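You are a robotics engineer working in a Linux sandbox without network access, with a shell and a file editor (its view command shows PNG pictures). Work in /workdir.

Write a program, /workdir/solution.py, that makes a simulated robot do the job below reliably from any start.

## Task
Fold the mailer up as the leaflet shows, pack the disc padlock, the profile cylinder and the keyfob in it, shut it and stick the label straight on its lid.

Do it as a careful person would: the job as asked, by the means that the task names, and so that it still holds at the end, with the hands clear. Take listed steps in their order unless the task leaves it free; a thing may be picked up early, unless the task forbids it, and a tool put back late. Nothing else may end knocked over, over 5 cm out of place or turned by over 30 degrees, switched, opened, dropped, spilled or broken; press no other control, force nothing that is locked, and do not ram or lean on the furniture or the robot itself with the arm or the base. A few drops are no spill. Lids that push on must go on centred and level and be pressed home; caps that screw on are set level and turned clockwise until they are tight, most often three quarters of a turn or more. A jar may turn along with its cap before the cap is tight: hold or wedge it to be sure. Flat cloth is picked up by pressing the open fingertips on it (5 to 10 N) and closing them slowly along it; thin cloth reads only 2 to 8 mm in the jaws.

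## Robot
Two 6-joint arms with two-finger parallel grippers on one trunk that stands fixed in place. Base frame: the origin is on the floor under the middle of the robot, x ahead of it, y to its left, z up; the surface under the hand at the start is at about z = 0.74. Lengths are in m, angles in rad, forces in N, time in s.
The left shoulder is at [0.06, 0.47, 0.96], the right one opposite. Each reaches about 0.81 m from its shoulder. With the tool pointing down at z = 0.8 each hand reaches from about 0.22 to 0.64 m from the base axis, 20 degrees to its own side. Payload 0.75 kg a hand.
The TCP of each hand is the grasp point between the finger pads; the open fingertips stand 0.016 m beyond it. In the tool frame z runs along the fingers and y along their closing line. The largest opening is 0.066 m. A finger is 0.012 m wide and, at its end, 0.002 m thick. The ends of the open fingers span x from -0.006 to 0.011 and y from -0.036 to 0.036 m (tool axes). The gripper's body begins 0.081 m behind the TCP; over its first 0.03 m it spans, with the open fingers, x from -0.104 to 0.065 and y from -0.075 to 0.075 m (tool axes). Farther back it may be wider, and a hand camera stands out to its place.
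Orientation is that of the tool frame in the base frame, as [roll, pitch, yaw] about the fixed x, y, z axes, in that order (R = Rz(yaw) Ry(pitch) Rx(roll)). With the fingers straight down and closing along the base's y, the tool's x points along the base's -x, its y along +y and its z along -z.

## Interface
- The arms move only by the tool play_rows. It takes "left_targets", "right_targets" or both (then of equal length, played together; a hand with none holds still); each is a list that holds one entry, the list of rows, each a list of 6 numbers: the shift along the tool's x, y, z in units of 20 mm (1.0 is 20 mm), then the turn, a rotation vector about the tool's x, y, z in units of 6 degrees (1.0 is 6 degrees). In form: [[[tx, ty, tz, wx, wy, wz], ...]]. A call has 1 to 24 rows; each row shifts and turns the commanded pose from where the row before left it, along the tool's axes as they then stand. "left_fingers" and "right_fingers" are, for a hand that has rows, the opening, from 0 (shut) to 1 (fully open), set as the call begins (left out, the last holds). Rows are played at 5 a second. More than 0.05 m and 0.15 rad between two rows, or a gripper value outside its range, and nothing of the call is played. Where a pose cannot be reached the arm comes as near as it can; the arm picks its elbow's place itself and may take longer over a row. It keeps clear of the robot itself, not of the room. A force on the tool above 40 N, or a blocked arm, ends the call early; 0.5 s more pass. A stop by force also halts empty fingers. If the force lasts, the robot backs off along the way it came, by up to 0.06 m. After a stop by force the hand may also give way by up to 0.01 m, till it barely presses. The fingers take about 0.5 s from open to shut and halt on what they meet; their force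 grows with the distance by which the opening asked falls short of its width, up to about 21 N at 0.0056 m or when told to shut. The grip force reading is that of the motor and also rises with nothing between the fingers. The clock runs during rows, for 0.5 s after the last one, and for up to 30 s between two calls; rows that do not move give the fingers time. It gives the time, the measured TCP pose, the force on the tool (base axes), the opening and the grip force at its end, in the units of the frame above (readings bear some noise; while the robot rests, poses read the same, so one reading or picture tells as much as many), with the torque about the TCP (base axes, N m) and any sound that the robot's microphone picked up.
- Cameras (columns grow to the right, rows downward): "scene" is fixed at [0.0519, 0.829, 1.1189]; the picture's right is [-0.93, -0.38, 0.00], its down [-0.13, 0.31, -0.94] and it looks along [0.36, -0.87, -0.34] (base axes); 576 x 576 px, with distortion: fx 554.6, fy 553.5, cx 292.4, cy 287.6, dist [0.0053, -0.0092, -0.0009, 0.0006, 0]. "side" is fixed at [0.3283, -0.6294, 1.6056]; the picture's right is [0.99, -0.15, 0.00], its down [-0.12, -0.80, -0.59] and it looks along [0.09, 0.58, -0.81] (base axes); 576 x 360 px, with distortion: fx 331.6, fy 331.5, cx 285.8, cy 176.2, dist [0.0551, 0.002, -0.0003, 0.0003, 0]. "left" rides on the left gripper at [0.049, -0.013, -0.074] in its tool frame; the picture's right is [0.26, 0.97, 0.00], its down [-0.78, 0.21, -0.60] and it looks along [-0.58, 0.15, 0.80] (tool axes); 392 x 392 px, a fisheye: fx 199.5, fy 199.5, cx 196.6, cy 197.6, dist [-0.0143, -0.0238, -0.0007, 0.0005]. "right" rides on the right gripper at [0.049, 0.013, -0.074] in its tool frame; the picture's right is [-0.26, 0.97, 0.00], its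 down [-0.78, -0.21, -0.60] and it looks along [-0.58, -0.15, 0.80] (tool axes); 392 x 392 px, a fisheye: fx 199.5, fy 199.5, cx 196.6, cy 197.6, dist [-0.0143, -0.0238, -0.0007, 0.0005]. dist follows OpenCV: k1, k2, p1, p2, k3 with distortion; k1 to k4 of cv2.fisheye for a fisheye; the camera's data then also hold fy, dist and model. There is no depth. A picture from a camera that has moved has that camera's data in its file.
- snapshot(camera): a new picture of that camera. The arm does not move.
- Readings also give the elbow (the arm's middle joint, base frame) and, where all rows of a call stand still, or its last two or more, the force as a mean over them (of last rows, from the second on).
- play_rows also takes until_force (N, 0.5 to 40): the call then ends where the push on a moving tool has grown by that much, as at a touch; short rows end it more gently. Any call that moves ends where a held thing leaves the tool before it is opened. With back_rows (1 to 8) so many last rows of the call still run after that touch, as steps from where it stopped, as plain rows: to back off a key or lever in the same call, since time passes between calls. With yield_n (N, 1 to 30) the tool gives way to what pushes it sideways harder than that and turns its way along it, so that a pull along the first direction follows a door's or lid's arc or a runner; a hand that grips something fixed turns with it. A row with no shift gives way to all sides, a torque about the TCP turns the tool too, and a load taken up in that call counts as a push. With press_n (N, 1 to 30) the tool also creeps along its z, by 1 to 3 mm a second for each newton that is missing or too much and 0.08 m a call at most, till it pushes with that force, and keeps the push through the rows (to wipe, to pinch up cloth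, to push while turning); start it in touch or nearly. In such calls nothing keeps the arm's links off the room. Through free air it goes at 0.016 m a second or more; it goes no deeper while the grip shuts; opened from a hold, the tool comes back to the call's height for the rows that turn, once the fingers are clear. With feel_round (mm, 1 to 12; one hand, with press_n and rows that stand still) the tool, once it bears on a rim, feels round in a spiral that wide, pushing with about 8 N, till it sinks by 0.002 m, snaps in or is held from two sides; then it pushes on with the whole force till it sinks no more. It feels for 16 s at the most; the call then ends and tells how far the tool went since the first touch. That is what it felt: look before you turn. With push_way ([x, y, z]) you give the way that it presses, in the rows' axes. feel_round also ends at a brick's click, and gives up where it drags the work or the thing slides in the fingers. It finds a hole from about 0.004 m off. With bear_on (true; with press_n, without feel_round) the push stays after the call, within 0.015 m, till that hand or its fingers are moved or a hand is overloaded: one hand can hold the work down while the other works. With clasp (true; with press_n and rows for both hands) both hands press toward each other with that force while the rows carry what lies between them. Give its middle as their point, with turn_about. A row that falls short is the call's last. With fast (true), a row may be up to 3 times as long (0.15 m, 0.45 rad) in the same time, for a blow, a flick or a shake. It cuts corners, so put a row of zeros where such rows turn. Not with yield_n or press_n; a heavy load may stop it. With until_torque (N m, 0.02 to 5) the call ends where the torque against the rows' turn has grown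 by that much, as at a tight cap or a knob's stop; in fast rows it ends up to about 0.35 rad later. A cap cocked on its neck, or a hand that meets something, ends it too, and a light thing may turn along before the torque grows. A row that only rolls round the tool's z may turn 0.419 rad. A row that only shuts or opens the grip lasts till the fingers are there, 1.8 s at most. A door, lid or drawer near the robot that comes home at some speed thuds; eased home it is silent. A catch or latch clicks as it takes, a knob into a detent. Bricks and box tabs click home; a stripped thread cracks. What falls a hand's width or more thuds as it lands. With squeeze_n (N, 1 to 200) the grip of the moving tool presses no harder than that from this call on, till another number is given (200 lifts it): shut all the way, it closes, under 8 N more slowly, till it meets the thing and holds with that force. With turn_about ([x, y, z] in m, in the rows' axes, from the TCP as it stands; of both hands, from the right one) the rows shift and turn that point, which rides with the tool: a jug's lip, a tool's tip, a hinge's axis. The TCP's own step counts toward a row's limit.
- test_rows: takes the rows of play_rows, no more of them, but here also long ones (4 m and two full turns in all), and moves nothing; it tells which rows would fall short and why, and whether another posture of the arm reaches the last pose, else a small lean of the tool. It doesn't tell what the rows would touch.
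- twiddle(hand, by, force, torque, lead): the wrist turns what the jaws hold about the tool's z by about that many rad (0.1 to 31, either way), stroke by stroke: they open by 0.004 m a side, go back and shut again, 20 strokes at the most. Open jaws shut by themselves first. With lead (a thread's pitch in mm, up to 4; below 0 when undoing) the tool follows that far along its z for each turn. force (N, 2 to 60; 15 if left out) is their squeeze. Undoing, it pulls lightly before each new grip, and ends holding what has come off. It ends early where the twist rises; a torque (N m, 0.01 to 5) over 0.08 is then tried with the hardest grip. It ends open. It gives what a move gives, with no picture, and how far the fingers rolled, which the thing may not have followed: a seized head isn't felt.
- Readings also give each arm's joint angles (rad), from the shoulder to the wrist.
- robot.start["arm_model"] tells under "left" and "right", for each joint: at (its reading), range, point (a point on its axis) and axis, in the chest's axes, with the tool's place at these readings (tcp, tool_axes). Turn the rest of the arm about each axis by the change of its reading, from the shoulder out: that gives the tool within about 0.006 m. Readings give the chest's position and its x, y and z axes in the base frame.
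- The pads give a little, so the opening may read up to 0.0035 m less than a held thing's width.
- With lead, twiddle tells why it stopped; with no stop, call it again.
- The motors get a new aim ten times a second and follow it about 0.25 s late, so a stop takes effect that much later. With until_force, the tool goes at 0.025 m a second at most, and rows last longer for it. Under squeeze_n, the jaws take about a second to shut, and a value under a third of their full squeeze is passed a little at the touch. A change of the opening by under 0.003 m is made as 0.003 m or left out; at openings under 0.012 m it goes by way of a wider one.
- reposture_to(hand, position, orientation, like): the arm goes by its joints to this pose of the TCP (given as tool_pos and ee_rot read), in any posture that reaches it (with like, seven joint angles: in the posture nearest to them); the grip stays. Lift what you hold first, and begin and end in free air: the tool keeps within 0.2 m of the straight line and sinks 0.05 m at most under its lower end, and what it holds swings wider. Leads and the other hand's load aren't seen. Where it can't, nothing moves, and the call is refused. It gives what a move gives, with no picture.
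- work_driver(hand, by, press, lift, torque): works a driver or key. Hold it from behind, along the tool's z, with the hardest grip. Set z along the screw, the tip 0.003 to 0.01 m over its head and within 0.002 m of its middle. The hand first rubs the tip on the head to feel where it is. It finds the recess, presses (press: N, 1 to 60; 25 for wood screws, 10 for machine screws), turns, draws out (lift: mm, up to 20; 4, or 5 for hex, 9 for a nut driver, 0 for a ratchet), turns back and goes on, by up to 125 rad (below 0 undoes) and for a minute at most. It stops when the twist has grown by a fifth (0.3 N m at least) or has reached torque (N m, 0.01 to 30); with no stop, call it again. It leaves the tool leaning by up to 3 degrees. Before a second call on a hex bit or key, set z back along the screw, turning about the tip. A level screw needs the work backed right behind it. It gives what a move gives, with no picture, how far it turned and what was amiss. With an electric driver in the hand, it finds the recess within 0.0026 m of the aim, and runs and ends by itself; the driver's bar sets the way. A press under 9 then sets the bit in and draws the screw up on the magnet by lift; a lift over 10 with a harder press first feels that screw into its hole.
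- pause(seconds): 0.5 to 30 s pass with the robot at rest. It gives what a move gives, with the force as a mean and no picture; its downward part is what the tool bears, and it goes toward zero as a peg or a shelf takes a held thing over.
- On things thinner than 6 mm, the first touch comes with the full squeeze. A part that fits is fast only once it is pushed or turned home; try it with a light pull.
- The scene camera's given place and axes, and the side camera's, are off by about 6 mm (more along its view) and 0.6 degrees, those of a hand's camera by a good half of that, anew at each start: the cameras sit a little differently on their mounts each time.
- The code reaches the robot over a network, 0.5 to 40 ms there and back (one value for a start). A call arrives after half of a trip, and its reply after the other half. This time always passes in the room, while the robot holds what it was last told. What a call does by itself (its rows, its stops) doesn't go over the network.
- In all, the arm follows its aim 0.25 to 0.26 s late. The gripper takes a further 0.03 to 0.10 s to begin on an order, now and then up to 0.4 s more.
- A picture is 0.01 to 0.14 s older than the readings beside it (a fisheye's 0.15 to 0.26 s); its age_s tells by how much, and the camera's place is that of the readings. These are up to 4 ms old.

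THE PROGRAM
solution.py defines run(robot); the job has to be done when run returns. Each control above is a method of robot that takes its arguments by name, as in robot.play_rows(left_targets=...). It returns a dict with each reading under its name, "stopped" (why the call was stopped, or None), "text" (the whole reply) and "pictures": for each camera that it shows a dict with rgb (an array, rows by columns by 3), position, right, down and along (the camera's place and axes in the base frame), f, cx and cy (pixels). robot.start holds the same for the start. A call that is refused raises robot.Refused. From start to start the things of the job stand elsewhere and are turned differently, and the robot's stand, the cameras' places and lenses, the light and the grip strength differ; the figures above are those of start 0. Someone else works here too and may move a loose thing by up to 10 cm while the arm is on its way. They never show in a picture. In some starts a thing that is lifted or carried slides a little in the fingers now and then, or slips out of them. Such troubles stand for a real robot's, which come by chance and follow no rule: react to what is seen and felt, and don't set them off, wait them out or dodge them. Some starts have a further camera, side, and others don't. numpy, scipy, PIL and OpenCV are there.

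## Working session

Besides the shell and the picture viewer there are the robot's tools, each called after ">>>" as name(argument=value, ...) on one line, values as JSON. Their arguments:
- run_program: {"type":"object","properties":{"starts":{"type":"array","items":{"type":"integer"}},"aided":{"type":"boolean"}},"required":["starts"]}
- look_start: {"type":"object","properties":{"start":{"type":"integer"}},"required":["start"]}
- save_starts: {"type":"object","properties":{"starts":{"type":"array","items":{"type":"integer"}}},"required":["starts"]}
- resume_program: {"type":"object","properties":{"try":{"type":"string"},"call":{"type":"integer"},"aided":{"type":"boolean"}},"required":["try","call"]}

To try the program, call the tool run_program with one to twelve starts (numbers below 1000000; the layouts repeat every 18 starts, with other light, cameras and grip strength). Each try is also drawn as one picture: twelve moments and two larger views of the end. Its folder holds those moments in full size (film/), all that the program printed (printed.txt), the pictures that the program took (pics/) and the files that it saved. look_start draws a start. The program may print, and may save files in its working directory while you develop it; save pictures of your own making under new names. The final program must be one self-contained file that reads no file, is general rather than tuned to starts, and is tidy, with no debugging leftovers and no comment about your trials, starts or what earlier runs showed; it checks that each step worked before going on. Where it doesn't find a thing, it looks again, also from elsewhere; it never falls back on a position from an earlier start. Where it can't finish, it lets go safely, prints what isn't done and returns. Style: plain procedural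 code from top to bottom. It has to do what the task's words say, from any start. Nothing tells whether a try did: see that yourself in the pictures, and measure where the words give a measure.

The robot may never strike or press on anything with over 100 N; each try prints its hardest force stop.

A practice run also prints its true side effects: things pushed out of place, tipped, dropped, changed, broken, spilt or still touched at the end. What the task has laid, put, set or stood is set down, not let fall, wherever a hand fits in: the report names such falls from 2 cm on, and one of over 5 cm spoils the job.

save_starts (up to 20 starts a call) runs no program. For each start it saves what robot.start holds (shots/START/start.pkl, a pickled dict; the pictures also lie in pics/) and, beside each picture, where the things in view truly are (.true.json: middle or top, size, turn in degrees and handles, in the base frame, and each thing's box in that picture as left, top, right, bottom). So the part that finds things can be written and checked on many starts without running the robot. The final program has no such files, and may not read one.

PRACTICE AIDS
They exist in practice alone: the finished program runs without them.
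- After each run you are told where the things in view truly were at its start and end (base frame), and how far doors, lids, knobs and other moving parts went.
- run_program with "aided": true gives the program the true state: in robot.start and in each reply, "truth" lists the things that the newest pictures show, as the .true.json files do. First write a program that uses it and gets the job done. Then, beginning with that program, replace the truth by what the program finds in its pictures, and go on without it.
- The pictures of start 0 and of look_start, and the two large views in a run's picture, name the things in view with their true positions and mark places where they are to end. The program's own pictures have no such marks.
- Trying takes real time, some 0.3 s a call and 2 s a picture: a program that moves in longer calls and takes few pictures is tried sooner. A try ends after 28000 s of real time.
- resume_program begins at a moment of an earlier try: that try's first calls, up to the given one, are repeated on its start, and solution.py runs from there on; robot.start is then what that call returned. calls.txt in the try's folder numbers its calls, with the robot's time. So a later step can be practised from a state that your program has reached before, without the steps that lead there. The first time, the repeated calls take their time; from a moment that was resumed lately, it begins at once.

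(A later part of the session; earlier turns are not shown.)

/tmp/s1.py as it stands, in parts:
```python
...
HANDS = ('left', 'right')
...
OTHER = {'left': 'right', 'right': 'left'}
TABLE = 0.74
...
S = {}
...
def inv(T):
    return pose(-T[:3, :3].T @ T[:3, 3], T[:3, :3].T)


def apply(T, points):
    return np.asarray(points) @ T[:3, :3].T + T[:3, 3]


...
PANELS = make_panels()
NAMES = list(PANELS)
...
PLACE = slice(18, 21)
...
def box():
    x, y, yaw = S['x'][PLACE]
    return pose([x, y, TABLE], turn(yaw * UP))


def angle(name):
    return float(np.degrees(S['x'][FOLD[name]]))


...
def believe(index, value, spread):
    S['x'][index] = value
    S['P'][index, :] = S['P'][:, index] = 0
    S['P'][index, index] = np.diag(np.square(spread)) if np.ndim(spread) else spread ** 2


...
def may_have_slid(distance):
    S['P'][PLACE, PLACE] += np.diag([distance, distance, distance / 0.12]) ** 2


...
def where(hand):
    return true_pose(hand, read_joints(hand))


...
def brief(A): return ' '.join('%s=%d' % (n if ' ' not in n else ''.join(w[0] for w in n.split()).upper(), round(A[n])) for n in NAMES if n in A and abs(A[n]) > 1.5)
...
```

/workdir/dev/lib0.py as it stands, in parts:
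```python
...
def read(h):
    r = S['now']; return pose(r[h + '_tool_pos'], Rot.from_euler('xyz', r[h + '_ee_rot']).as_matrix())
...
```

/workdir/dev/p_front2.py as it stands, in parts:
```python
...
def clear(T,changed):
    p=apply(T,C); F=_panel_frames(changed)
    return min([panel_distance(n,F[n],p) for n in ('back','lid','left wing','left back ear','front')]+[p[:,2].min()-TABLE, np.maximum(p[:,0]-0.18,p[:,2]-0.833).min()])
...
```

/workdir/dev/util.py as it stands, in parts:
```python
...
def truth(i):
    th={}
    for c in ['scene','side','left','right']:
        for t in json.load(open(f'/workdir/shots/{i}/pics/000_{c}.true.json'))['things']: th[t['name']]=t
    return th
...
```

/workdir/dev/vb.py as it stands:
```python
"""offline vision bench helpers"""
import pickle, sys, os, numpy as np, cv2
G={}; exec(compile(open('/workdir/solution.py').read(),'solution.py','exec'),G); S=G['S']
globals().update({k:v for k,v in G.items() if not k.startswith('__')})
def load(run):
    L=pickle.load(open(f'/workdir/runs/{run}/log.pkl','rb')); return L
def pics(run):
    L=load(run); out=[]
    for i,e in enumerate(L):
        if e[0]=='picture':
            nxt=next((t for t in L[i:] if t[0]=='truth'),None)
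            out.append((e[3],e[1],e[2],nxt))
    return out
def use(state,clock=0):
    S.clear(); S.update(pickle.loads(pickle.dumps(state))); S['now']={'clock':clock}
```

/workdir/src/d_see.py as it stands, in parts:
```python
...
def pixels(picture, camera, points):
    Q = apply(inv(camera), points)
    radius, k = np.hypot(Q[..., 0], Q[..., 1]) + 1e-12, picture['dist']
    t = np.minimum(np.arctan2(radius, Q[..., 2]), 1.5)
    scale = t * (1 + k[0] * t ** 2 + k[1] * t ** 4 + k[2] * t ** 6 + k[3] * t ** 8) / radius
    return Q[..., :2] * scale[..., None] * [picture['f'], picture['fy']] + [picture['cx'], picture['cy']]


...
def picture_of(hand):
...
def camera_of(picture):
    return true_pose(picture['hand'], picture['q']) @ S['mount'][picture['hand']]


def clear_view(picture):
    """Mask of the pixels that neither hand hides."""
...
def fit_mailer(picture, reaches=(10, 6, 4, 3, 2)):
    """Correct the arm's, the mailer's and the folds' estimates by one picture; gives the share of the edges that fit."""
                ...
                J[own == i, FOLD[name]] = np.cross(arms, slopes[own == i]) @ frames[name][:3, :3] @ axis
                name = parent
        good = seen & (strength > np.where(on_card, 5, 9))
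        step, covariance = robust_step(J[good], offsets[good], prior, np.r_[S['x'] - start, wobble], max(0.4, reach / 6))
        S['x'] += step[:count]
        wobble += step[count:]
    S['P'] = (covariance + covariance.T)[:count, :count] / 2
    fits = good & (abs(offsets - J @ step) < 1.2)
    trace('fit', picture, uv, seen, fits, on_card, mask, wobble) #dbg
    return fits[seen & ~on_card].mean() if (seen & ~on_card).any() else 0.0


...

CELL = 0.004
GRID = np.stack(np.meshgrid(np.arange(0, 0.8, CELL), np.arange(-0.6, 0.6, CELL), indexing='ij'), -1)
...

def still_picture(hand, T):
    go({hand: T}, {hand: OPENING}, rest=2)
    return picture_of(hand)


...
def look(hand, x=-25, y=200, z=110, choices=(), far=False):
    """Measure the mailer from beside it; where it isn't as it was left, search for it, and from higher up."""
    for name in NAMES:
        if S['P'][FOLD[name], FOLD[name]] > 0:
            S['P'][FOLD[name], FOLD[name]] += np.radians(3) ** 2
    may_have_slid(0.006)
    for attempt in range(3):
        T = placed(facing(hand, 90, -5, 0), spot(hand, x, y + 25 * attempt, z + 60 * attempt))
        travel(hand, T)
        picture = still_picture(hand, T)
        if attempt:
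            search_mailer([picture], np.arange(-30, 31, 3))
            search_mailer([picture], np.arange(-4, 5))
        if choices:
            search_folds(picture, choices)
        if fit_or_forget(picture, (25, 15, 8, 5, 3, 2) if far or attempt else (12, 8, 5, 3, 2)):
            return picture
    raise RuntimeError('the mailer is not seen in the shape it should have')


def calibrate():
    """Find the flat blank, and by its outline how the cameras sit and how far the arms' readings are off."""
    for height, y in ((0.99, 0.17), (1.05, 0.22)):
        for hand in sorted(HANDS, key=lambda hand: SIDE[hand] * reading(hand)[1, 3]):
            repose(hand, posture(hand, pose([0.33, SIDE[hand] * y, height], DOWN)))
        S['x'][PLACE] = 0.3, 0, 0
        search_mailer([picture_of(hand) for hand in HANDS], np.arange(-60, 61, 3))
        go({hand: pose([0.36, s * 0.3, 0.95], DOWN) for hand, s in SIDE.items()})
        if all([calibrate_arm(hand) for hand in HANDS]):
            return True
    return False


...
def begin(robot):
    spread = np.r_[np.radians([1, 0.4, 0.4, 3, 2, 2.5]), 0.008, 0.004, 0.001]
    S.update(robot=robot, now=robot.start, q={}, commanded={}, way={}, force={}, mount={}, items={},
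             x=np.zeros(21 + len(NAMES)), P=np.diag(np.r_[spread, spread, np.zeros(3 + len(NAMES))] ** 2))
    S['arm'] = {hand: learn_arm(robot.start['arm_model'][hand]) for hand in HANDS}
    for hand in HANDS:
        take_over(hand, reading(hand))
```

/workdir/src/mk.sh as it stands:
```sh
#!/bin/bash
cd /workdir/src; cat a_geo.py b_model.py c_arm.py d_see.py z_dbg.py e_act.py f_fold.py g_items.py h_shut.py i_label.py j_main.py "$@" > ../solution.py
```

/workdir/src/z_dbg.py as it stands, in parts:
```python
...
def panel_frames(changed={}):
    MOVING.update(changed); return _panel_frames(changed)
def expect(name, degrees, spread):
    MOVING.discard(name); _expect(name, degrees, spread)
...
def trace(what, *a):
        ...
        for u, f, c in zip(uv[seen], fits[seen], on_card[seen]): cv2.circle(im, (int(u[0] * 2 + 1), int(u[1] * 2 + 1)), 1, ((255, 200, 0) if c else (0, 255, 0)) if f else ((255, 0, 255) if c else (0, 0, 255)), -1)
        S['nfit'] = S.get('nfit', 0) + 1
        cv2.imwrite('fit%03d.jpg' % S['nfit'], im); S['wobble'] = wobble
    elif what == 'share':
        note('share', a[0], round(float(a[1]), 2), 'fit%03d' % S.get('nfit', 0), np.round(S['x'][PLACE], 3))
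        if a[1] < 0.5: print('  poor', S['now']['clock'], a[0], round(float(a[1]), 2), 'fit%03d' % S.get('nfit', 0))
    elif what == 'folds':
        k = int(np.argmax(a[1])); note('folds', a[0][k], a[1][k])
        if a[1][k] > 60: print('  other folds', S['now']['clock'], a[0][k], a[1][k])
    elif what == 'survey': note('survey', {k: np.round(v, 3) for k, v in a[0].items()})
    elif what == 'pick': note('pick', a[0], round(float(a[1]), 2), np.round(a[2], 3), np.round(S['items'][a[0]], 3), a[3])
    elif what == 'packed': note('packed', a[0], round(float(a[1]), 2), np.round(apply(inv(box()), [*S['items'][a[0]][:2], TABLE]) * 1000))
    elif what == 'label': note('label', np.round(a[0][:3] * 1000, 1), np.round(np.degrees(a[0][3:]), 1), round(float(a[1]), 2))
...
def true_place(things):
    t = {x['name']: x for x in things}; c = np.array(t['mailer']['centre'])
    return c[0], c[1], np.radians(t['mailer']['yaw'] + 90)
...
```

>>> resume_program(try="058_start3", call=540, aided=true)

```text
start 3: the program ran to its end; ended at 1320 s after 566 calls; force stops 2, the hardest at 42 N; side effects: none; picture: runs/060_start3/film.png
truly, at the start (base frame, m): mailer middle [0.271, 0.135, 0.741], turned -105.0 degrees; disc padlock middle [0.439, 0.44, 0.749], turned 42.0 degrees; mailer inside top [0.275, 0.134, 0.743], turned -105.0 degrees; profile cylinder middle [0.481, 0.286, 0.748], turned 109.0 degrees; keyfob middle [0.601, 0.202, 0.748], turned 162.0 degrees; label middle [0.533, -0.281, 0.815], turned -101.0 degrees; mailer right back ear middle [0.33, -0.012, 0.741], turned to 0.0 degrees (shut 90.0, open 0.0); mailer right outer wall middle [0.237, 0.003, 0.741], turned to 0.0 degrees (shut 90.0, open 0.0); mailer right wall top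 middle [0.227, -0.033, 0.741], turned to 0.0 degrees (shut 90.0, open 0.0); mailer right inner wall middle [0.218, -0.068, 0.741], turned to 0.0 degrees (shut 90.0, open 0.0); mailer back wall middle [0.363, 0.111, 0.741], turned to -0.0 degrees (shut 90.0, open 0.0); mailer right front ear middle [0.148, 0.036, 0.741], turned to -0.0 degrees (shut 90.0, open 0.0); mailer right lid wing middle [0.425, -0.026, 0.741], turned to 0.0 degrees (shut 90.0, open 0.0); mailer left inner wall middle [0.324, 0.339, 0.741], turned to 0.0 degrees (shut 90.0, open 0.0); mailer front wall middle [0.179, 0.159, 0.741], turned to 0.0 degrees (shut 90.0, open 0.0); mailer lid middle [0.454, 0.088, 0.741], turned to -0.0 degrees (shut 90.0, open 0.0)
truly, at the end (base frame, m): mailer middle [0.381, 0.1, 0.741], turned -93.0 degrees; disc padlock middle [0.456, 0.482, 0.749], turned -90.0 degrees; mailer inside top [0.385, 0.1, 0.743], turned -93.0 degrees; profile cylinder middle [0.339, 0.521, 0.748], turned 0.0 degrees; keyfob middle [0.533, 0.54, 0.748], turned 0.0 degrees; label middle [0.533, -0.281, 0.815], turned -101.0 degrees; mailer right lid wing middle [0.453, -0.02, 0.868], turned to 0.1 degrees (shut 90.0, open 0.0); mailer tuck flap middle [0.469, 0.096, 0.956], turned to 0.0 degrees (shut 90.0, open 0.0); mailer right inner wall middle [0.374, -0.031, 0.814], turned to 64.8 degrees (shut 90.0, open 0.0); mailer right wall top middle [0.373, -0.055, 0.788], turned to 32.7 degrees (shut 90.0, open 0.0); mailer lid middle [0.459, 0.096, 0.867], turned to 1.8 degrees (shut 90.0, open 0.0); mailer left lid wing middle [0.465, 0.213, 0.868], turned to -1.0 degrees (shut 90.0, open 0.0); mailer right front ear middle [0.34, 0.0, 0.775], turned to 84.7 degrees (shut 90.0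, open 0.0); mailer right back ear middle [0.415, 0.001, 0.777], turned to 94.2 degrees (shut 90.0, open 0.0); mailer right outer wall middle [0.374, -0.029, 0.763], turned to 40.3 degrees (shut 90.0, open 0.0); mailer left inner wall middle [0.387, 0.232, 0.813], turned to 68.0 degrees (shut 90.0, open 0.0)
truly, parts that move: mailer right back ear turns from 90 (shut) to 0 (open) degrees: 0 at the start, 0 to 137.9 on the way, 94.2 at the end; mailer right outer wall turns from 90 (shut) to 0 (open) degrees: 0 at the start, 0 to 90.5 on the way, 40.3 at the end; mailer right wall top turns from 90 (shut) to 0 (open) degrees: 0 at the start, 0 to 68.3 on the way, 32.7 at the end; mailer right inner wall turns from 90 (shut) to 0 (open) degrees: 0 at the start, 0 to 119.4 on the way, 64.8 at the end; mailer back wall turns from 90 (shut) to 0 (open) degrees: -0 at the start, -0 to 84.7 on the way, 81.5 at the end; mailer right front ear turns from 90 (shut) to 0 (open) degrees: -0 at the start, -0 to 93.4 on the way, 84.7 at the end; mailer right lid wing turns from 90 (shut) to 0 (open) degrees: 0 at the start, 0 to 0.1 on the way, 0.1 at the end; mailer left inner wall turns from 90 (shut) to 0 (open) degrees: 0 at the start, 0 to 116.9 on the way, 68 at the end
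8 0.9 F -3 0 25 w 2
 1246  r 1246: -28 -113 78.7 err 1.0 1.0 -0.3 F -6 -10 1 w 48
 1246  l 1246: -63 24 48.9 err 0.4 -0.9 0.9 F -4 3 25 w 2
 1246  r 1246: -28 -109 77.9 err 0.1 -0.0 -0.4 F -7 -11 0 w 48
 1246  l 1246: -63 24 48.9 err 0.4 -0.8 0.9 F -2 -1 23 w 2
 1247  r 1247: -29 -104 78.0 err -1.0 0.6 0.7 F -7 -11 0 w 48
 1247  l 1247: -63 24 48.9 err 0.4 -0.8 0.9 F 0 -1 24 w 2
 1248  r 1248: -28 -100 75.9 err -0.2 -0.1 -0.4 F -7 -11 0 w 48
 1248  l 1248: -63 24 48.9 err 0.5 -0.8 0.9 F -2 0 26 w 2
 1248  r 1248: -27 -96 74.3 err 0.9 -0.8 -0.6 F -7 -12 0 w 48
 1248  l 1248: -62 24 48.9 err 0.6 -0.8 0.9 F -2 0 26 w 2
 1249  r 1249: -26 -91 73.1 err 1.4 -1.0 -0.2 F -7 -13 0 w 48
 1249  l 1249: -62 24 48.9 err 0.6 -0.8 0.9 F -1 0 26 w 2
 1250  r 1250: -27 -86 70.7 err 0.9 0.3 0.6 F -8 -14 0 w 48
 1250  l 1250: -62 24 48.9 err 0.7 -0.8 0.9 F 0 -1 25 w 2
 1251  r 1251: -28 -86 70.8 err 0.1 0.5 0.7 F -8 -14 0 w 48
 1251  l 1251: -62 24 48.8 err 0.7 -0.8 0.8 F 0 -3 26 w 2
 1251 TRUE level (-5 -1 0 tilt 0) back=82 front=90 LOW=40 LIW=68 LFE=90 ROW=56 RWT=39 RIW=75 RBE=94 RFE=88
 1252 TRUE astride (-5 -1 0 tilt 0) back=92 front=90 lid=2 LIW=68 LFE=90 ROW=74 RWT=47 RIW=68 RBE=138 RFE=89
   ! 1253.4 stopped in row 1 (right hand): the force on the tool passed its limit at 42 N (the readings are from after the stop); the commanded pose is now the measured one []
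 1258  r 1258: -28 -77 65.2 err 0.4 21.8 43.0 F -1 1 11 w 0
 1268  r 1268: -28 -87 30.6 err -0.1 12.0 12.5 F 6 14 -4 w 0
 1278  r 1278: -30 -93 37.1 err -1.5 6.5 11.1 F 0 3 -5 w 0
 1298 folds {'right outer wall': 40, 'right wall top': 4, 'right inner wall': 8} 93.0
  other folds 1298.9 {'right outer wall': 40, 'right wall top': 4, 'right inner wall': 8} 93.0
 1298 share right 0.53 fit047 [ 0.382  0.1   -0.045]
 1306 share left 0.44 fit048 [ 0.38   0.099 -0.051]
  poor 1306.7 left 0.44 fit048
 1308 share left 0.24 fit049 [ 0.384  0.189 -0.095]
  poor 1308.8 left 0.24 fit049
 1314 share left 0.61 fit050 [ 0.382  0.1   -0.05 ]
 1314 est right outer wall back=80 front=88 lid=3 LOW=104 LWT=62 LIW=89 LBE=97 LFE=94 ROW=33 RWT=-19 RIW=-13 RBE=101 RFE=83
 1314 TRUE     (-1 0 0 tilt 0) back=82 front=86 lid=2 ROW=40 RWT=33 RIW=65 RBE=94 RFE=85
Stopped at locking the right side: it did not work. Not done: locking the right side, packing the profile cylinder, packing the keyfob, packing the disc padlock, folding the right wing, folding the left wing, shutting the lid, sticking the label on.
 1320 end
time 1320.5 retries []
```

```bash
cd /workdir/runs/060_start3; sed -n 1,62p notes.txt | cut -c1-170 | grep -v ' r [0-9]*: -6[0-9] -2'
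```

```text
  756 == step 11 locking the left side
  777  l 777: -47 235 37.0 err -0.8 -0.9 -0.9 F -5 2 4 w 48
  778  l 778: -44 226 50.7 err 0.8 -0.3 -1.4 F 0 0 -5 w 48
  778  l 778: -42 216 65.2 err 2.0 1.1 0.1 F 0 1 -6 w 48
  779  l 779: -42 201 77.1 err 0.9 -1.4 0.8 F -1 0 -5 w 48
  780  l 780: -42 188 85.0 err 0.1 -0.6 -0.6 F 0 0 -6 w 48
  781  l 781: -42 176 90.9 err -0.7 -0.1 0.1 F -5 3 1 w 48
  781  l 781: -41 163 94.3 err -0.8 0.4 0.2 F -5 4 0 w 48
  782  l 782: -39 154 97.1 err -0.9 1.5 1.4 F -6 4 0 w 48
  783  l 783: -37 144 97.4 err 0.6 0.9 1.4 F -5 4 0 w 48
  783  l 783: -36 135 94.6 err -0.6 1.0 -0.7 F -5 4 1 w 48
  784  l 784: -34 127 94.0 err 0.5 0.9 0.5 F -5 5 2 w 48
  785  l 785: -32 118 91.6 err 0.7 0.7 0.6 F -6 6 2 w 48
  786  l 786: -30 110 87.9 err 0.8 0.9 0.2 F -6 7 2 w 48
  786  l 786: -28 104 83.3 err 1.1 1.6 -0.2 F -6 8 2 w 48
  787  l 787: -27 95 80.0 err 1.4 -1.0 1.3 F -4 7 2 w 48
  788  l 788: -27 90 74.5 err 0.9 -0.9 -0.1 F -4 8 2 w 48
  789  l 789: -27 85 71.2 err 1.3 -0.6 1.2 F -5 8 5 w 48
  789  l 789: -27 85 70.8 err 1.3 -0.9 0.7 F -1 3 4 w 48
  789 TRUE level (-3 0 0 tilt 0) back=75 front=90 LOW=90 LWT=58 LIW=35 LBE=99 LFE=93 LW=4 RBE=94 RFE=93
  791 TRUE astride (-3 0 0 tilt 0) back=75 front=90 LOW=90 LWT=32 LIW=104 LBE=92 LFE=93 RBE=94 RFE=93
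  796  l 796: -26 87 32.3 err 2.2 -12.7 10.2 F 3 -7 2 w 35
  801  l 801: -24 91 31.8 err 3.8 -8.2 13.7 F 0 -3 0 w 26
  806  l 806: -24 96 34.5 err 4.3 -3.5 8.4 F 6 -5 -6 w 16
  820 folds {'left outer wall': 55, 'left wall top': 50, 'left inner wall': 50} -4.0
  820 share left 0.75 fit030 [0.394 0.101 0.029]
  828 share right 0.86 fit031 [0.395 0.087 0.035]
  828 est left outer wall back=80 front=87 lid=2 LOW=99 LWT=80 LIW=100 LBE=91 LFE=90 LW=4 RBE=91 RFE=88
  828 TRUE     (-1 2 0 tilt 0) front=86 LOW=50 LWT=30 LIW=68 LFE=90 LW=4 RFE=93
  828 == step 12 lifting the right side
  872 folds {'right outer wall': 0} 0.0
  872 share right 0.89 fit032 [0.393 0.101 0.031]
  880 share left 0.51 fit033 [0.393 0.106 0.025]
  880 est right outer wall back=79 front=87 lid=2 LOW=100 LWT=80 LIW=100 LBE=91 LFE=90 LW=6 RBE=94 RFE=88
  880 TRUE     (-2 -2 1 tilt 0) back=79 front=87 LOW=46 LWT=27 LIW=64 LBE=92 LFE=90 LW=4 RFE=93
  929 folds {'right outer wall': 40} 0.0
  929 share right 0.88 fit034 [0.394 0.105 0.018]
  937 share left 0.57 fit035 [0.396 0.102 0.012]
  937 est right outer wall back=80 front=85 lid=2 LOW=111 LWT=59 LIW=97 LBE=94 LFE=91 LW=6 ROW=40 RWT=4 RIW=8 RBE=96 RFE=97
  937 TRUE     (-3 6 0 tilt 0) front=86 LOW=42 LWT=30 LIW=68 LFE=90 LW=4 ROW=38 RWT=4 RIW=10 RFE=93
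  937 == step 13 locking the right side
  957  r 957: -43 -236 38.4 err 2.2 -0.4 0.8 F -6 -5 2 w 48
  957  l 957: -62 24 47.5 err 1.2 -0.7 -0.5 F -2 2 21 w 2
  958  r 958: -45 -228 51.2 err -0.4 -1.6 -0.9 F 0 -1 -6 w 48
```

```bash
cd /workdir/src; python3 - <<'E'
s=open('d_see.py').read()
a=s.index('CELL = 0.004'); b=s.index('def still_picture')
s=s[:a]+'''def covered(picture, outlines):
    """Mask, at half the picture's size, of what these flat outlines cover."""
    camera, mask = camera_of(picture), np.zeros(np.array(picture['rgb'].shape[:2]) // 2, np.uint8)
    for outline in outlines:
        rim = np.linspace(outline, np.roll(outline, -1, 0), 8, endpoint=False, axis=1).reshape(-1, 3)
        cv2.fillPoly(mask, [np.int32((pixels(picture, camera, rim) - 0.5) * 8)], 1, shift=4)
    return mask


def silhouette(picture, changed={}):
    return covered(picture, [PANELS[name][3] @ T[:3, :2].T + T[:3, 3] for name, T in panel_frames(changed).items()]).astype(int)


def card_votes(picture):
    """For each pixel over the table: 1 where card is seen, -1 where something else is, 0 where it is out of sight."""
    logs = cv2.resize(np.log(picture['rgb'] + np.float32(10)), None, fx=0.5, fy=0.5, interpolation=cv2.INTER_AREA)
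    warmth = logs[..., 0] - logs[..., 2]
    seen = covered(picture, [np.array([(0.05, -0.6, TABLE), (0.75, -0.6, TABLE), (0.75, 0.6, TABLE), (0.05, 0.6, TABLE)])])
    seen &= clear_view(picture)[::2, ::2]
    return np.where(warmth > np.percentile(warmth[seen > 0], 20) + 0.24, 1, -1) * seen


def search_mailer(pictures, turns):
    """Move the mailer's estimate to where its silhouette matches best, setting out from each of these turns."""
    votes, start, found = [card_votes(picture) for picture in pictures], S['x'][PLACE].copy(), []

    def rated(place):
        S['x'][PLACE] = place
        return (sum((seen * silhouette(picture)).sum() for seen, picture in zip(votes, pictures)), *place)

    for degrees in turns:
        best = rated(start + [0, 0, np.radians(degrees)])
        for step in (0.032, 0.016, 0.008, 0.004):
            moves = np.r_[np.eye(3), -np.eye(3)] * [step, step, step * 5]
            while (better := max(rated(best[1:] + move) for move in moves))[0] > best[0]:
                best = better
        found.append(best)
    believe(PLACE, max(found)[1:], [0.02, 0.02, 0.08])


def search_folds(picture, choices):
    """Where one of these sets of fold angles explains the silhouette clearly better than the estimate does, take it."""
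    votes, expected = card_votes(picture), silhouette(picture)
    changes = [votes * (silhouette(picture, changed) - expected) for changed in choices]
    gains = [change.sum() - 0.4 * abs(change).sum() for change in changes]
    trace('folds', choices, gains) #dbg
    if max(gains) > 15:
        for name, degrees in choices[int(np.argmax(gains))].items():
            expect(name, degrees, 8)


'''+s[b:]
s=s.replace('''            search_mailer([picture], np.arange(-30, 31, 3))
            search_mailer([picture], np.arange(-4, 5))
''','''            search_mailer([picture], (-20, 0, 20))
''')
s=s.replace("np.arange(-60, 61, 3))","range(-45, 46, 15))")
open('d_see.py','w').write(s)
s=open('z_dbg.py').read()
s=s.replace("if a[1][k] > 60:","if a[1][k] > 15:")
open('z_dbg.py','w').write(s)
E
./mk.sh; cd ../dev; cat > vb2.py <<'E'
import sys,time,glob; sys.path.insert(0,'/workdir/dev')
from vb import *
import util
G['trace']=lambda *a:None
# blank search on the start pictures and logged runs
for k in range(18):
    st=pickle.load(open(f'/workdir/shots/{k}/start.pkl','rb')); th=util.truth(k)
    class R:
        start=st
        def snapshot(s,camera): return st
    S.clear(); begin(R())
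    P=[picture_of(h) for h in HANDS]; S['x'][PLACE]=0.3,0,0
    t=time.time(); search_mailer(P,range(-45,46,15))
    tp=np.array(true_place(list(th.values())))
    w=[]
    for p in P:
        lg=np.log(p['rgb']+np.float32(10)); wa=(lg[...,0]-lg[...,2])[::2,::2]; v=card_votes(p); sil=cv2.erode(np.uint8(silhouette(p)),np.ones((9,9)))>0
        w.append('%.2f tab90 %.2f card10 %.2f'%(np.percentile(wa[v!=0],20),np.percentile(wa[(v<0)],95),np.percentile(wa[(v!=0)&sil],10)))
    print(k,((S['x'][PLACE]-tp)*[1000,1000,57]).round(),'%.1fs'%(time.time()-t),w)
E
python3 vb2.py
```

```text
0 [1. 5. 1.] 1.4s ['-0.21 tab90 -0.12 card10 0.23', '-0.20 tab90 -0.05 card10 0.24']
1 [-8.  9. -4.] 1.1s ['-0.11 tab90 0.01 card10 0.23', '-0.13 tab90 0.02 card10 0.27']
2 [-4. -8. -2.] 1.3s ['-0.07 tab90 0.04 card10 0.35', '-0.05 tab90 0.11 card10 0.38']
3 [-11.  -3.   1.] 2.0s ['-0.18 tab90 -0.10 card10 0.26', '-0.03 tab90 0.14 card10 0.32']
4 [ 5. -3. -2.] 1.8s ['-0.15 tab90 -0.01 card10 0.23', '-0.14 tab90 0.01 card10 0.20']
5 [-1. -3.  2.] 1.4s ['-0.09 tab90 0.03 card10 0.32', '-0.07 tab90 0.04 card10 0.35']
6 [-4. -8. -1.] 1.2s ['-0.01 tab90 0.09 card10 0.33', '-0.07 tab90 0.05 card10 0.29']
7 [  8. -13.   1.] 1.0s ['-0.14 tab90 -0.04 card10 0.29', '-0.09 tab90 0.06 card10 0.30']
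8 [  8. -26.   1.] 1.4s ['-0.11 tab90 -0.03 card10 0.32', '-0.14 tab90 -0.00 card10 0.27']
9 [ 5. -2.  2.] 1.2s ['-0.07 tab90 0.04 card10 0.37', '-0.04 tab90 0.08 card10 0.38']
10 [-13.  -2.  -5.] 1.3s ['-0.08 tab90 -0.01 card10 0.35', '-0.12 tab90 0.04 card10 0.28']
11 [-15.  -4.  -1.] 1.3s ['-0.12 tab90 -0.04 card10 0.32', '-0.07 tab90 0.11 card10 0.37']
12 [-12.   8.  -3.] 1.6s ['-0.10 tab90 -0.03 card10 0.33', '-0.06 tab90 0.11 card10 0.36']
13 [ -1. -11.  -1.] 1.4s ['-0.12 tab90 0.00 card10 0.32', '-0.14 tab90 0.04 card10 0.30']Traceback (most recent call last):
  File "/workdir/dev/vb2.py", line 18, in <module>
    w.append('%.2f tab90 %.2f card10 %.2f'%(np.percentile(wa[v!=0],20),np.percentile(wa[(v<0)],95),np.percentile(wa[(v!=0)&sil],10)))
                                                                                                   ~~~~~~~~~~~~~^^^^^^^^^^^^^^^^^^^
    return _quantile_unchecked(
        a, q, axis, out, overwrite_input, method, keepdims, weights)
    return _ureduce(a,
                    func=_quantile_ureduce_func,
    ...<5 lines>...
                    overwrite_input=overwrite_input,
                    method=method)
    r = func(a, **kwargs)
    result = _quantile(arr,
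                       quantiles=q,
    ...<2 lines>...
                       out=out,
                       weights=wgt)
    slices_having_nans = np.isnan(arr[-1, ...])
                                  ~~~^^^^^^^^^
IndexError: index -1 is out of bounds for axis 0 with size 0
```

```bash
cd /workdir/src; sed -i 's/np.percentile(warmth\[seen > 0\], 20) + 0.24/np.percentile(warmth[seen > 0], 12) + 0.26/' d_see.py; ./mk.sh; cd ../dev; cat > vb3.py <<'E'
import sys,time,glob; sys.path.insert(0,'/workdir/dev')
from vb import *
G['trace']=lambda *a:None
rng=np.random.default_rng(0)
for run in ('058_start15','058_start3'):
  for c,p,s,t in pics(run):
    if c<170 or abs(p['opening']-0.066)>0.003 or (run[-1]=='3' and c>760): continue
    use(s)
    cam=apply(inv(box()),camera_of(p)[:3,3])
    if abs(cam[0])>0.15 or not 0.1<abs(cam[1])<0.25: continue
    if c>1060: expect('right wing',96,5)
    x0=S['x'].copy(); P0=S['P'].copy(); out=[]
    h=p['hand']
    # for each folded panel: would a wrong belief be corrected, and is a right one kept?
    for n in NAMES:
        if angle(n)>30 and (h in n or n in('back','front')) and 'top' not in n and 'inner' not in n:
            v=card_votes(p); ch=v*(silhouette(p,{n:0})-silhouette(p)); ch2=v*(silhouette(p,{n:40})-silhouette(p))
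            out.append('%s %d/%d %d/%d'%(brief({n:angle(n)}),ch.sum(),abs(ch).sum(),ch2.sum(),abs(ch2).sum()))
    errs=[]
    for k in range(3):
        a=rng.uniform(0,6.28); S['x'][PLACE]=x0[PLACE]+[0.1*np.cos(a),0.1*np.sin(a),rng.uniform(-.3,.3)]
        search_mailer([p],(-20,0,20)); e=(S['x']-x0)[PLACE]; errs.append('%d/%d'%(np.hypot(*e[:2])*1000,abs(e[2])*57))
    print(int(c),h[0],errs,'  '.join(out[-3:]))
E
python3 vb3.py
```

```text
182 l ['4/1', '1/0', '4/0'] 
184 r ['2/0', '1/0', '0/0'] 
306 l ['6/0', '4/0', '4/0'] back=82 -760/762 -299/301
314 r ['1/0', '3/0', '3/0'] back=84 -691/721 -237/265
344 l ['5/1', '4/0', '6/0'] back=85 -850/1098 -331/571
346 r ['1/0', '2/0', '1/0'] back=79 -724/754 -253/281
394 l ['1/0', '4/0', '1/0'] back=78 -655/711 -236/292  LBE=90 -2/2 -2/2
402 r ['0/0', '5/1', '2/0'] back=76 -489/539 -142/174
448 r ['2/0', '3/0', '2/0'] back=76 -489/515 -156/172  RBE=90 0/0 1/1
456 l ['1/0', '1/0', '0/0'] back=76 -543/615 -222/248  LBE=96 0/0 0/0
563 l ['1/0', '4/1', '6/1'] back=75 -527/601 -187/237  front=84 -514/564 -583/615  LBE=90 0/0 0/0
571 r ['1/0', '2/0', '3/0'] back=76 -453/501 -148/176  front=88 -548/568 -574/594  RBE=97 -1/1 -1/1
613 l ['5/0', '5/0', '4/0'] front=88 -418/646 -454/688  LBE=94 -1/1 -1/1  LFE=90 -21/155 0/0
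621 r ['1/0', '4/1', '3/1'] back=75 -471/513 -151/175  front=88 -677/721 -625/657  RBE=97 -1/1 -2/2
663 r ['6/0', '5/0', '5/0'] front=88 -495/733 -458/686  RBE=91 0/0 0/0  RFE=90 8/134 0/0
671 l ['4/0', '1/0', '3/0'] front=89 -729/769 -711/725  LBE=95 -3/3 -3/3  LFE=86 -142/146 0/0
721 l ['4/0', '4/0', '5/0'] LOW=40 -1854/2372 0/0  LBE=89 -1/1 -1/1  LFE=87 -67/101 0/0
729 r ['2/0', '4/0', '1/0'] front=89 -700/714 -674/684  RBE=97 -1/1 0/2  RFE=90 -119/127 0/0
781 l ['15/1', '14/1', '14/0'] LOW=90 -1323/1331 -498/504  LBE=90 0/0 -39/39  LFE=90 -147/171 -106/106
789 r ['0/0', '3/0', '1/0'] front=88 -681/683 -659/659  RBE=94 -7/17 0/0  RFE=90 -130/130 0/0
839 r ['9/0', '5/1', '8/1'] ROW=40 -1668/2294 0/0  RBE=89 -18/18 0/0  RFE=89 11/97 0/0
847 l ['12/0', '13/0', '15/0'] LOW=90 -1280/1338 -465/521  LBE=90 0/0 -42/42  LFE=90 -125/125 -114/114
901 r ['4/0', '4/0', '5/0'] ROW=90 -1273/1293 -477/497  RBE=90 1/1 -46/46  RFE=90 -154/154 -103/105
908 l ['9/0', '8/0', '9/1'] LOW=90 -1298/1320 -486/508  LBE=90 0/0 -42/42  LFE=90 -128/128 -110/110
1063 r ['0/0', '1/0', '2/0'] RBE=90 0/0 -44/44  RFE=90 -109/117 -101/113  RW=96 60/194 26/52
1073 l ['10/2', '13/4', '13/0'] LOW=90 -1290/1324 -472/506  LBE=90 0/0 -46/46  LFE=90 -132/132 -118/118
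193 l ['27/8', '30/9', '32/9'] 
195 r ['0/0', '1/0', '0/0'] 
215 l ['2/0', '1/1', '0/1'] 
218 r ['3/0', '2/0', '1/0'] 
339 l ['3/0', '6/0', '6/0'] back=82 -704/706 -317/319
347 r ['3/0', '3/0', '3/0'] back=84 -719/731 -235/247
376 l ['5/1', '5/0', '5/0'] back=84 -718/984 -251/515
378 r ['3/0', '2/0', '1/0'] back=78 -752/798 -241/283
424 l ['3/0', '1/0', '4/0'] back=78 -566/638 -209/281  LBE=90 -1/1 -1/1
432 r ['2/0', '1/0', '3/0'] back=76 -512/568 -132/168
478 r ['1/0', '1/0', '2/0'] back=75 -499/547 -137/165  RBE=90 0/0 0/0
486 l ['1/0', '2/0', '2/0'] back=74 -465/535 -203/233  LBE=96 -1/1 -1/1
593 l ['5/1', '7/2', '8/2'] back=74 -441/531 -159/231  front=84 -634/702 -735/785  LBE=90 -1/1 -1/1
601 r ['11/3', '1/0', '3/1'] back=74 -438/504 -116/152  front=87 -582/638 -622/672  RBE=98 0/0 0/0
642 l ['3/0', '1/0', '1/0'] front=87 -528/682 -571/731  LBE=96 -1/1 -1/1  LFE=90 -103/205 0/0
650 r ['2/0', '5/1', '4/0'] back=74 -450/512 -124/150  front=87 -678/754 -652/700  RBE=97 0/0 -1/1
691 r ['5/0', '6/0', '2/0'] front=87 -566/700 -537/649  RBE=92 0/0 0/0  RFE=90 -80/168 0/0
699 l ['3/0', '2/0', '4/0'] front=87 -782/824 -758/770  LBE=95 -1/1 -1/1  LFE=94 -193/193 0/0
749 l ['4/0', '2/0', '3/0'] LOW=40 -1895/2363 0/0  LBE=90 -1/1 -1/1  LFE=92 -129/131 0/0
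757 r ['3/0', '3/0', '3/0'] front=88 -708/720 -696/698  RBE=99 0/0 0/0  RFE=88 -148/150 0/0
```

```bash
cd /workdir/dev; cat > vb4.py <<'E'
import sys,time,glob; sys.path.insert(0,'/workdir/dev')
from vb import *
G['trace']=lambda *a:None
P=pics('058_start15'); rows=[]
for t0,n in ((663,'right front ear'),(1063,'right wing'),(847,'left outer wall')):
    c,p,s,t=[x for x in P if 0<=x[0]-t0<1][0]; use(s)
    if c>1060: expect('right wing',96,5)
    v=card_votes(p); g=lambda a:cv2.resize(cv2.cvtColor(np.uint8(a),cv2.COLOR_GRAY2BGR),(392,392),interpolation=cv2.INTER_NEAREST)
    rows.append(np.hstack([p['rgb'][...,::-1],g(v*127+127),g(silhouette(p)*160+silhouette(p,{n:0})*80)]))
cv2.imwrite('/workdir/v/m.png',np.vstack(rows))
E
python3 vb4.py
```

```text
(no output)
```

View /workdir/v/m.png

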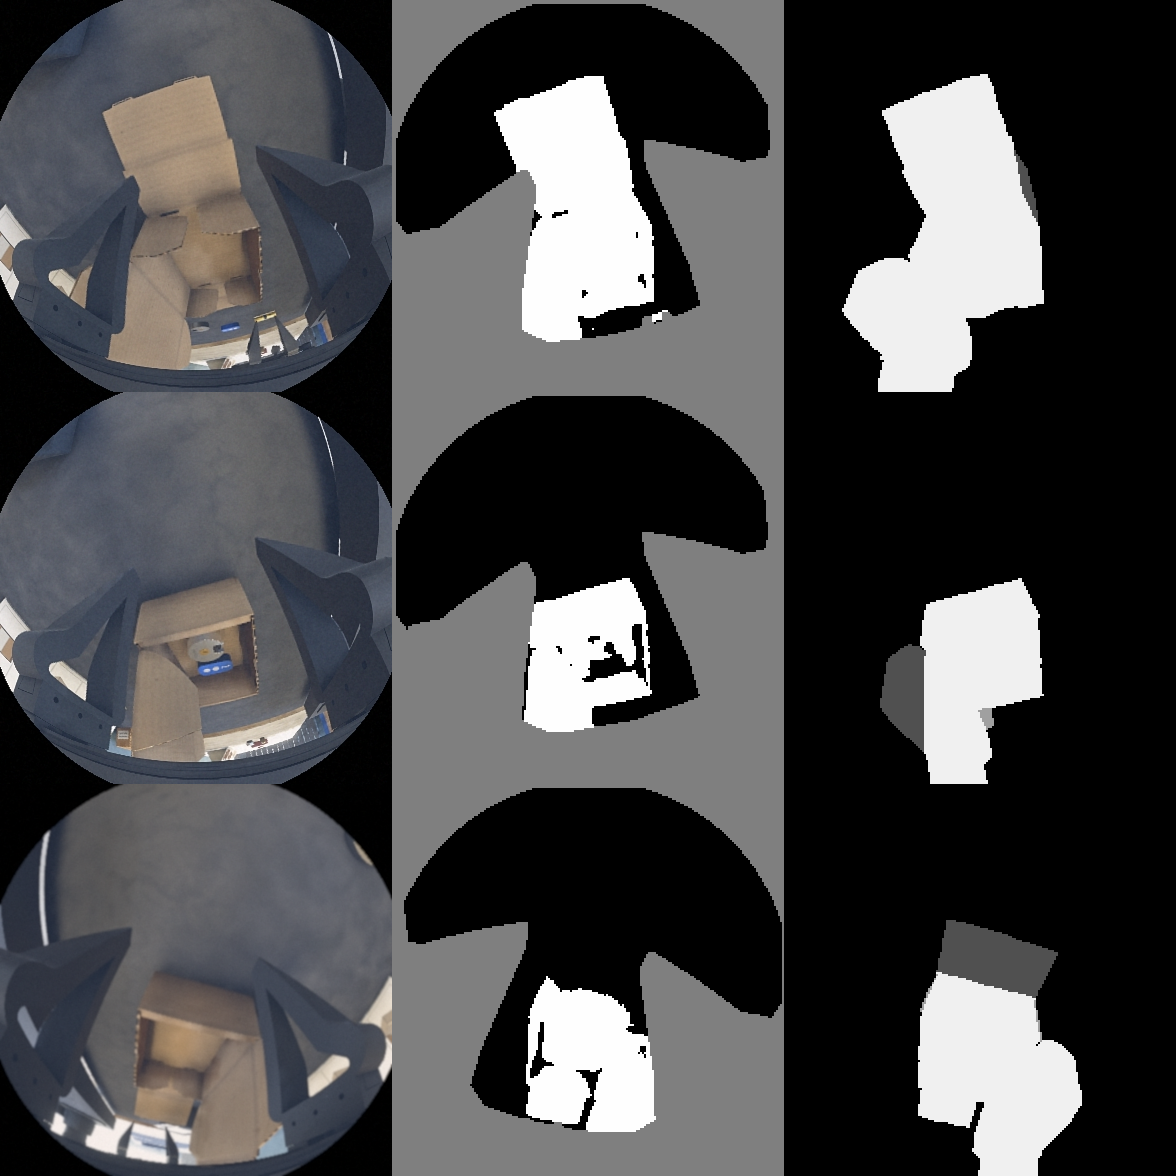

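```bash
cd /workdir/src; python3 - <<'E'
s=open('d_see.py').read()
s=s.replace("np.percentile(warmth[seen > 0], 12) + 0.26","np.percentile(warmth[seen > 0], 12) + 0.23")
s=s.replace('''    trace('fit', picture, uv, seen, fits, on_card, mask, wobble) #dbg
''','''    trace('fit', picture, uv, seen, fits, on_card, mask, wobble) #dbg
    picture['fits'] = {name: fits[seen & (own == i)] for i, name in enumerate(NAMES)}
''')
open('d_see.py','w').write(s)
E
./mk.sh; cd ../dev; cat > vb5.py <<'E'
import sys,time,glob; sys.path.insert(0,'/workdir/dev')
from vb import *
G['trace']=lambda *a:None
for run in sys.argv[1].split(','):
  for c,p,s,t in pics(run):
    if c<300 or abs(p['opening']-0.066)>0.003 or (run[-1]=='3' and c>760): continue
    use(s)
    cam=apply(inv(box()),camera_of(p)[:3,3])
    if abs(cam[0])>0.15 or not 0.1<abs(cam[1])<0.25: continue
    out=[]
    for h in (p['hand'],OTHER[p['hand']]):
      for n in (h+' back ear',h+' front ear',h+' wing'):
        use(s); may_have_slid(0.003)
        if c>1060: expect('right wing',96,5)
        if 'front' in n and angle('front')<50 or 'ear' in n and angle(h+' outer wall')>20 or 'wing' in n and angle(h+' outer wall')<80: continue
        was=angle(n); expect(n,90 if 'ear' in n else 96,6); fit_mailer(p,(12,8,5,3,2)); f=p['fits'][n]
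        out.append('%s%s%s %d/%d=%.2f a%d'%('*' if was>60 else ' ','n' if h==p['hand'] else 'f',n.split()[1][0],f.sum(),len(f),f.mean() if len(f) else 0,angle(n)))
    print(int(c),p['hand'][0],' '.join(out))
E
python3 vb5.py 058_start15,058_start3
```

```text
306 l  nb 0/24=0.00 a90  fb 3/26=0.12 a89
314 r  nb 0/28=0.00 a90  fb 2/25=0.08 a89
344 l  nb 0/22=0.00 a90  fb 0/29=0.00 a89
346 r  nb 1/23=0.04 a80  fb 3/30=0.10 a92
394 l *nb 16/25=0.64 a87  fb 5/31=0.16 a96
402 r  nb 2/27=0.07 a85 *fb 31/32=0.97 a95
448 r *nb 23/27=0.85 a90 *fb 31/32=0.97 a95
456 l *nb 18/25=0.72 a87 *fb 31/32=0.97 a97
563 l *nb 20/25=0.80 a86  nf 0/39=0.00 a90 *fb 30/32=0.94 a96  ff 3/26=0.12 a90
571 r *nb 24/28=0.86 a91  nf 0/39=0.00 a90 *fb 31/32=0.97 a96  ff 5/26=0.19 a89
613 l *nb 25/33=0.76 a89 *nf 35/38=0.92 a85 *fb 31/32=0.97 a98  ff 3/26=0.12 a91
621 r *nb 23/28=0.82 a90  nf 0/38=0.00 a90 *fb 31/32=0.97 a95 *ff 23/26=0.88 a87
663 r *nb 33/36=0.92 a91 *nf 30/38=0.79 a90 *fb 31/32=0.97 a94 *ff 23/26=0.88 a90
671 l *nb 23/29=0.79 a87 *nf 32/38=0.84 a86 *fb 31/32=0.97 a99 *ff 24/26=0.92 a89
721 l *fb 30/32=0.94 a95 *ff 22/26=0.85 a93
729 r *nb 23/29=0.79 a90 *nf 32/38=0.84 a88
781 l  nw 13/45=0.29 a94 *fb 25/25=1.00 a96 *ff 21/26=0.81 a88
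789 r *nb 32/38=0.84 a84 *nf 28/38=0.74 a89  fw 5/14=0.36 a96
839 r  fw 4/19=0.21 a96
847 l  nw 8/53=0.15 a90
901 r  nw 17/55=0.31 a82  fw 3/19=0.16 a95
908 l  nw 13/39=0.33 a92  fw 1/15=0.07 a96
1063 r *nw 51/56=0.91 a97  fw 0/20=0.00 a96
1073 l  nw 12/54=0.22 a91 *fw 13/14=0.93 a96
339 l  nb 0/23=0.00 a90  fb 3/26=0.12 a89
347 r  nb 0/23=0.00 a90  fb 3/26=0.12 a89
376 l  nb 0/21=0.00 a90  fb 3/29=0.10 a90
378 r  nb 0/23=0.00 a90  fb 2/30=0.07 a94
424 l *nb 14/25=0.56 a88  fb 4/32=0.12 a94
432 r  nb 1/25=0.04 a89 *fb 32/32=1.00 a96
478 r *nb 23/25=0.92 a90 *fb 33/33=1.00 a96
486 l *nb 19/26=0.73 a89 *fb 33/33=1.00 a98
593 l *nb 14/26=0.54 a88  nf 0/39=0.00 a90 *fb 31/32=0.97 a98  ff 3/26=0.12 a90
601 r *nb 21/25=0.84 a90  nf 0/39=0.00 a90 *fb 32/33=0.97 a97  ff 3/26=0.12 a90
642 l *nb 19/30=0.63 a87 *nf 32/39=0.82 a91 *fb 32/32=1.00 a98  ff 5/26=0.19 a88
650 r *nb 22/27=0.81 a90  nf 1/39=0.03 a92 *fb 31/33=0.94 a96 *ff 24/26=0.92 a93
691 r *nb 27/32=0.84 a91 *nf 35/39=0.90 a89 *fb 32/33=0.97 a95 *ff 23/26=0.88 a94
699 l *nb 23/27=0.85 a90 *nf 34/39=0.87 a91 *fb 33/33=1.00 a99 *ff 24/26=0.92 a87
749 l *fb 32/33=0.97 a98 *ff 25/26=0.96 a93
757 r *nb 22/26=0.85 a91 *nf 36/39=0.92 a89
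```

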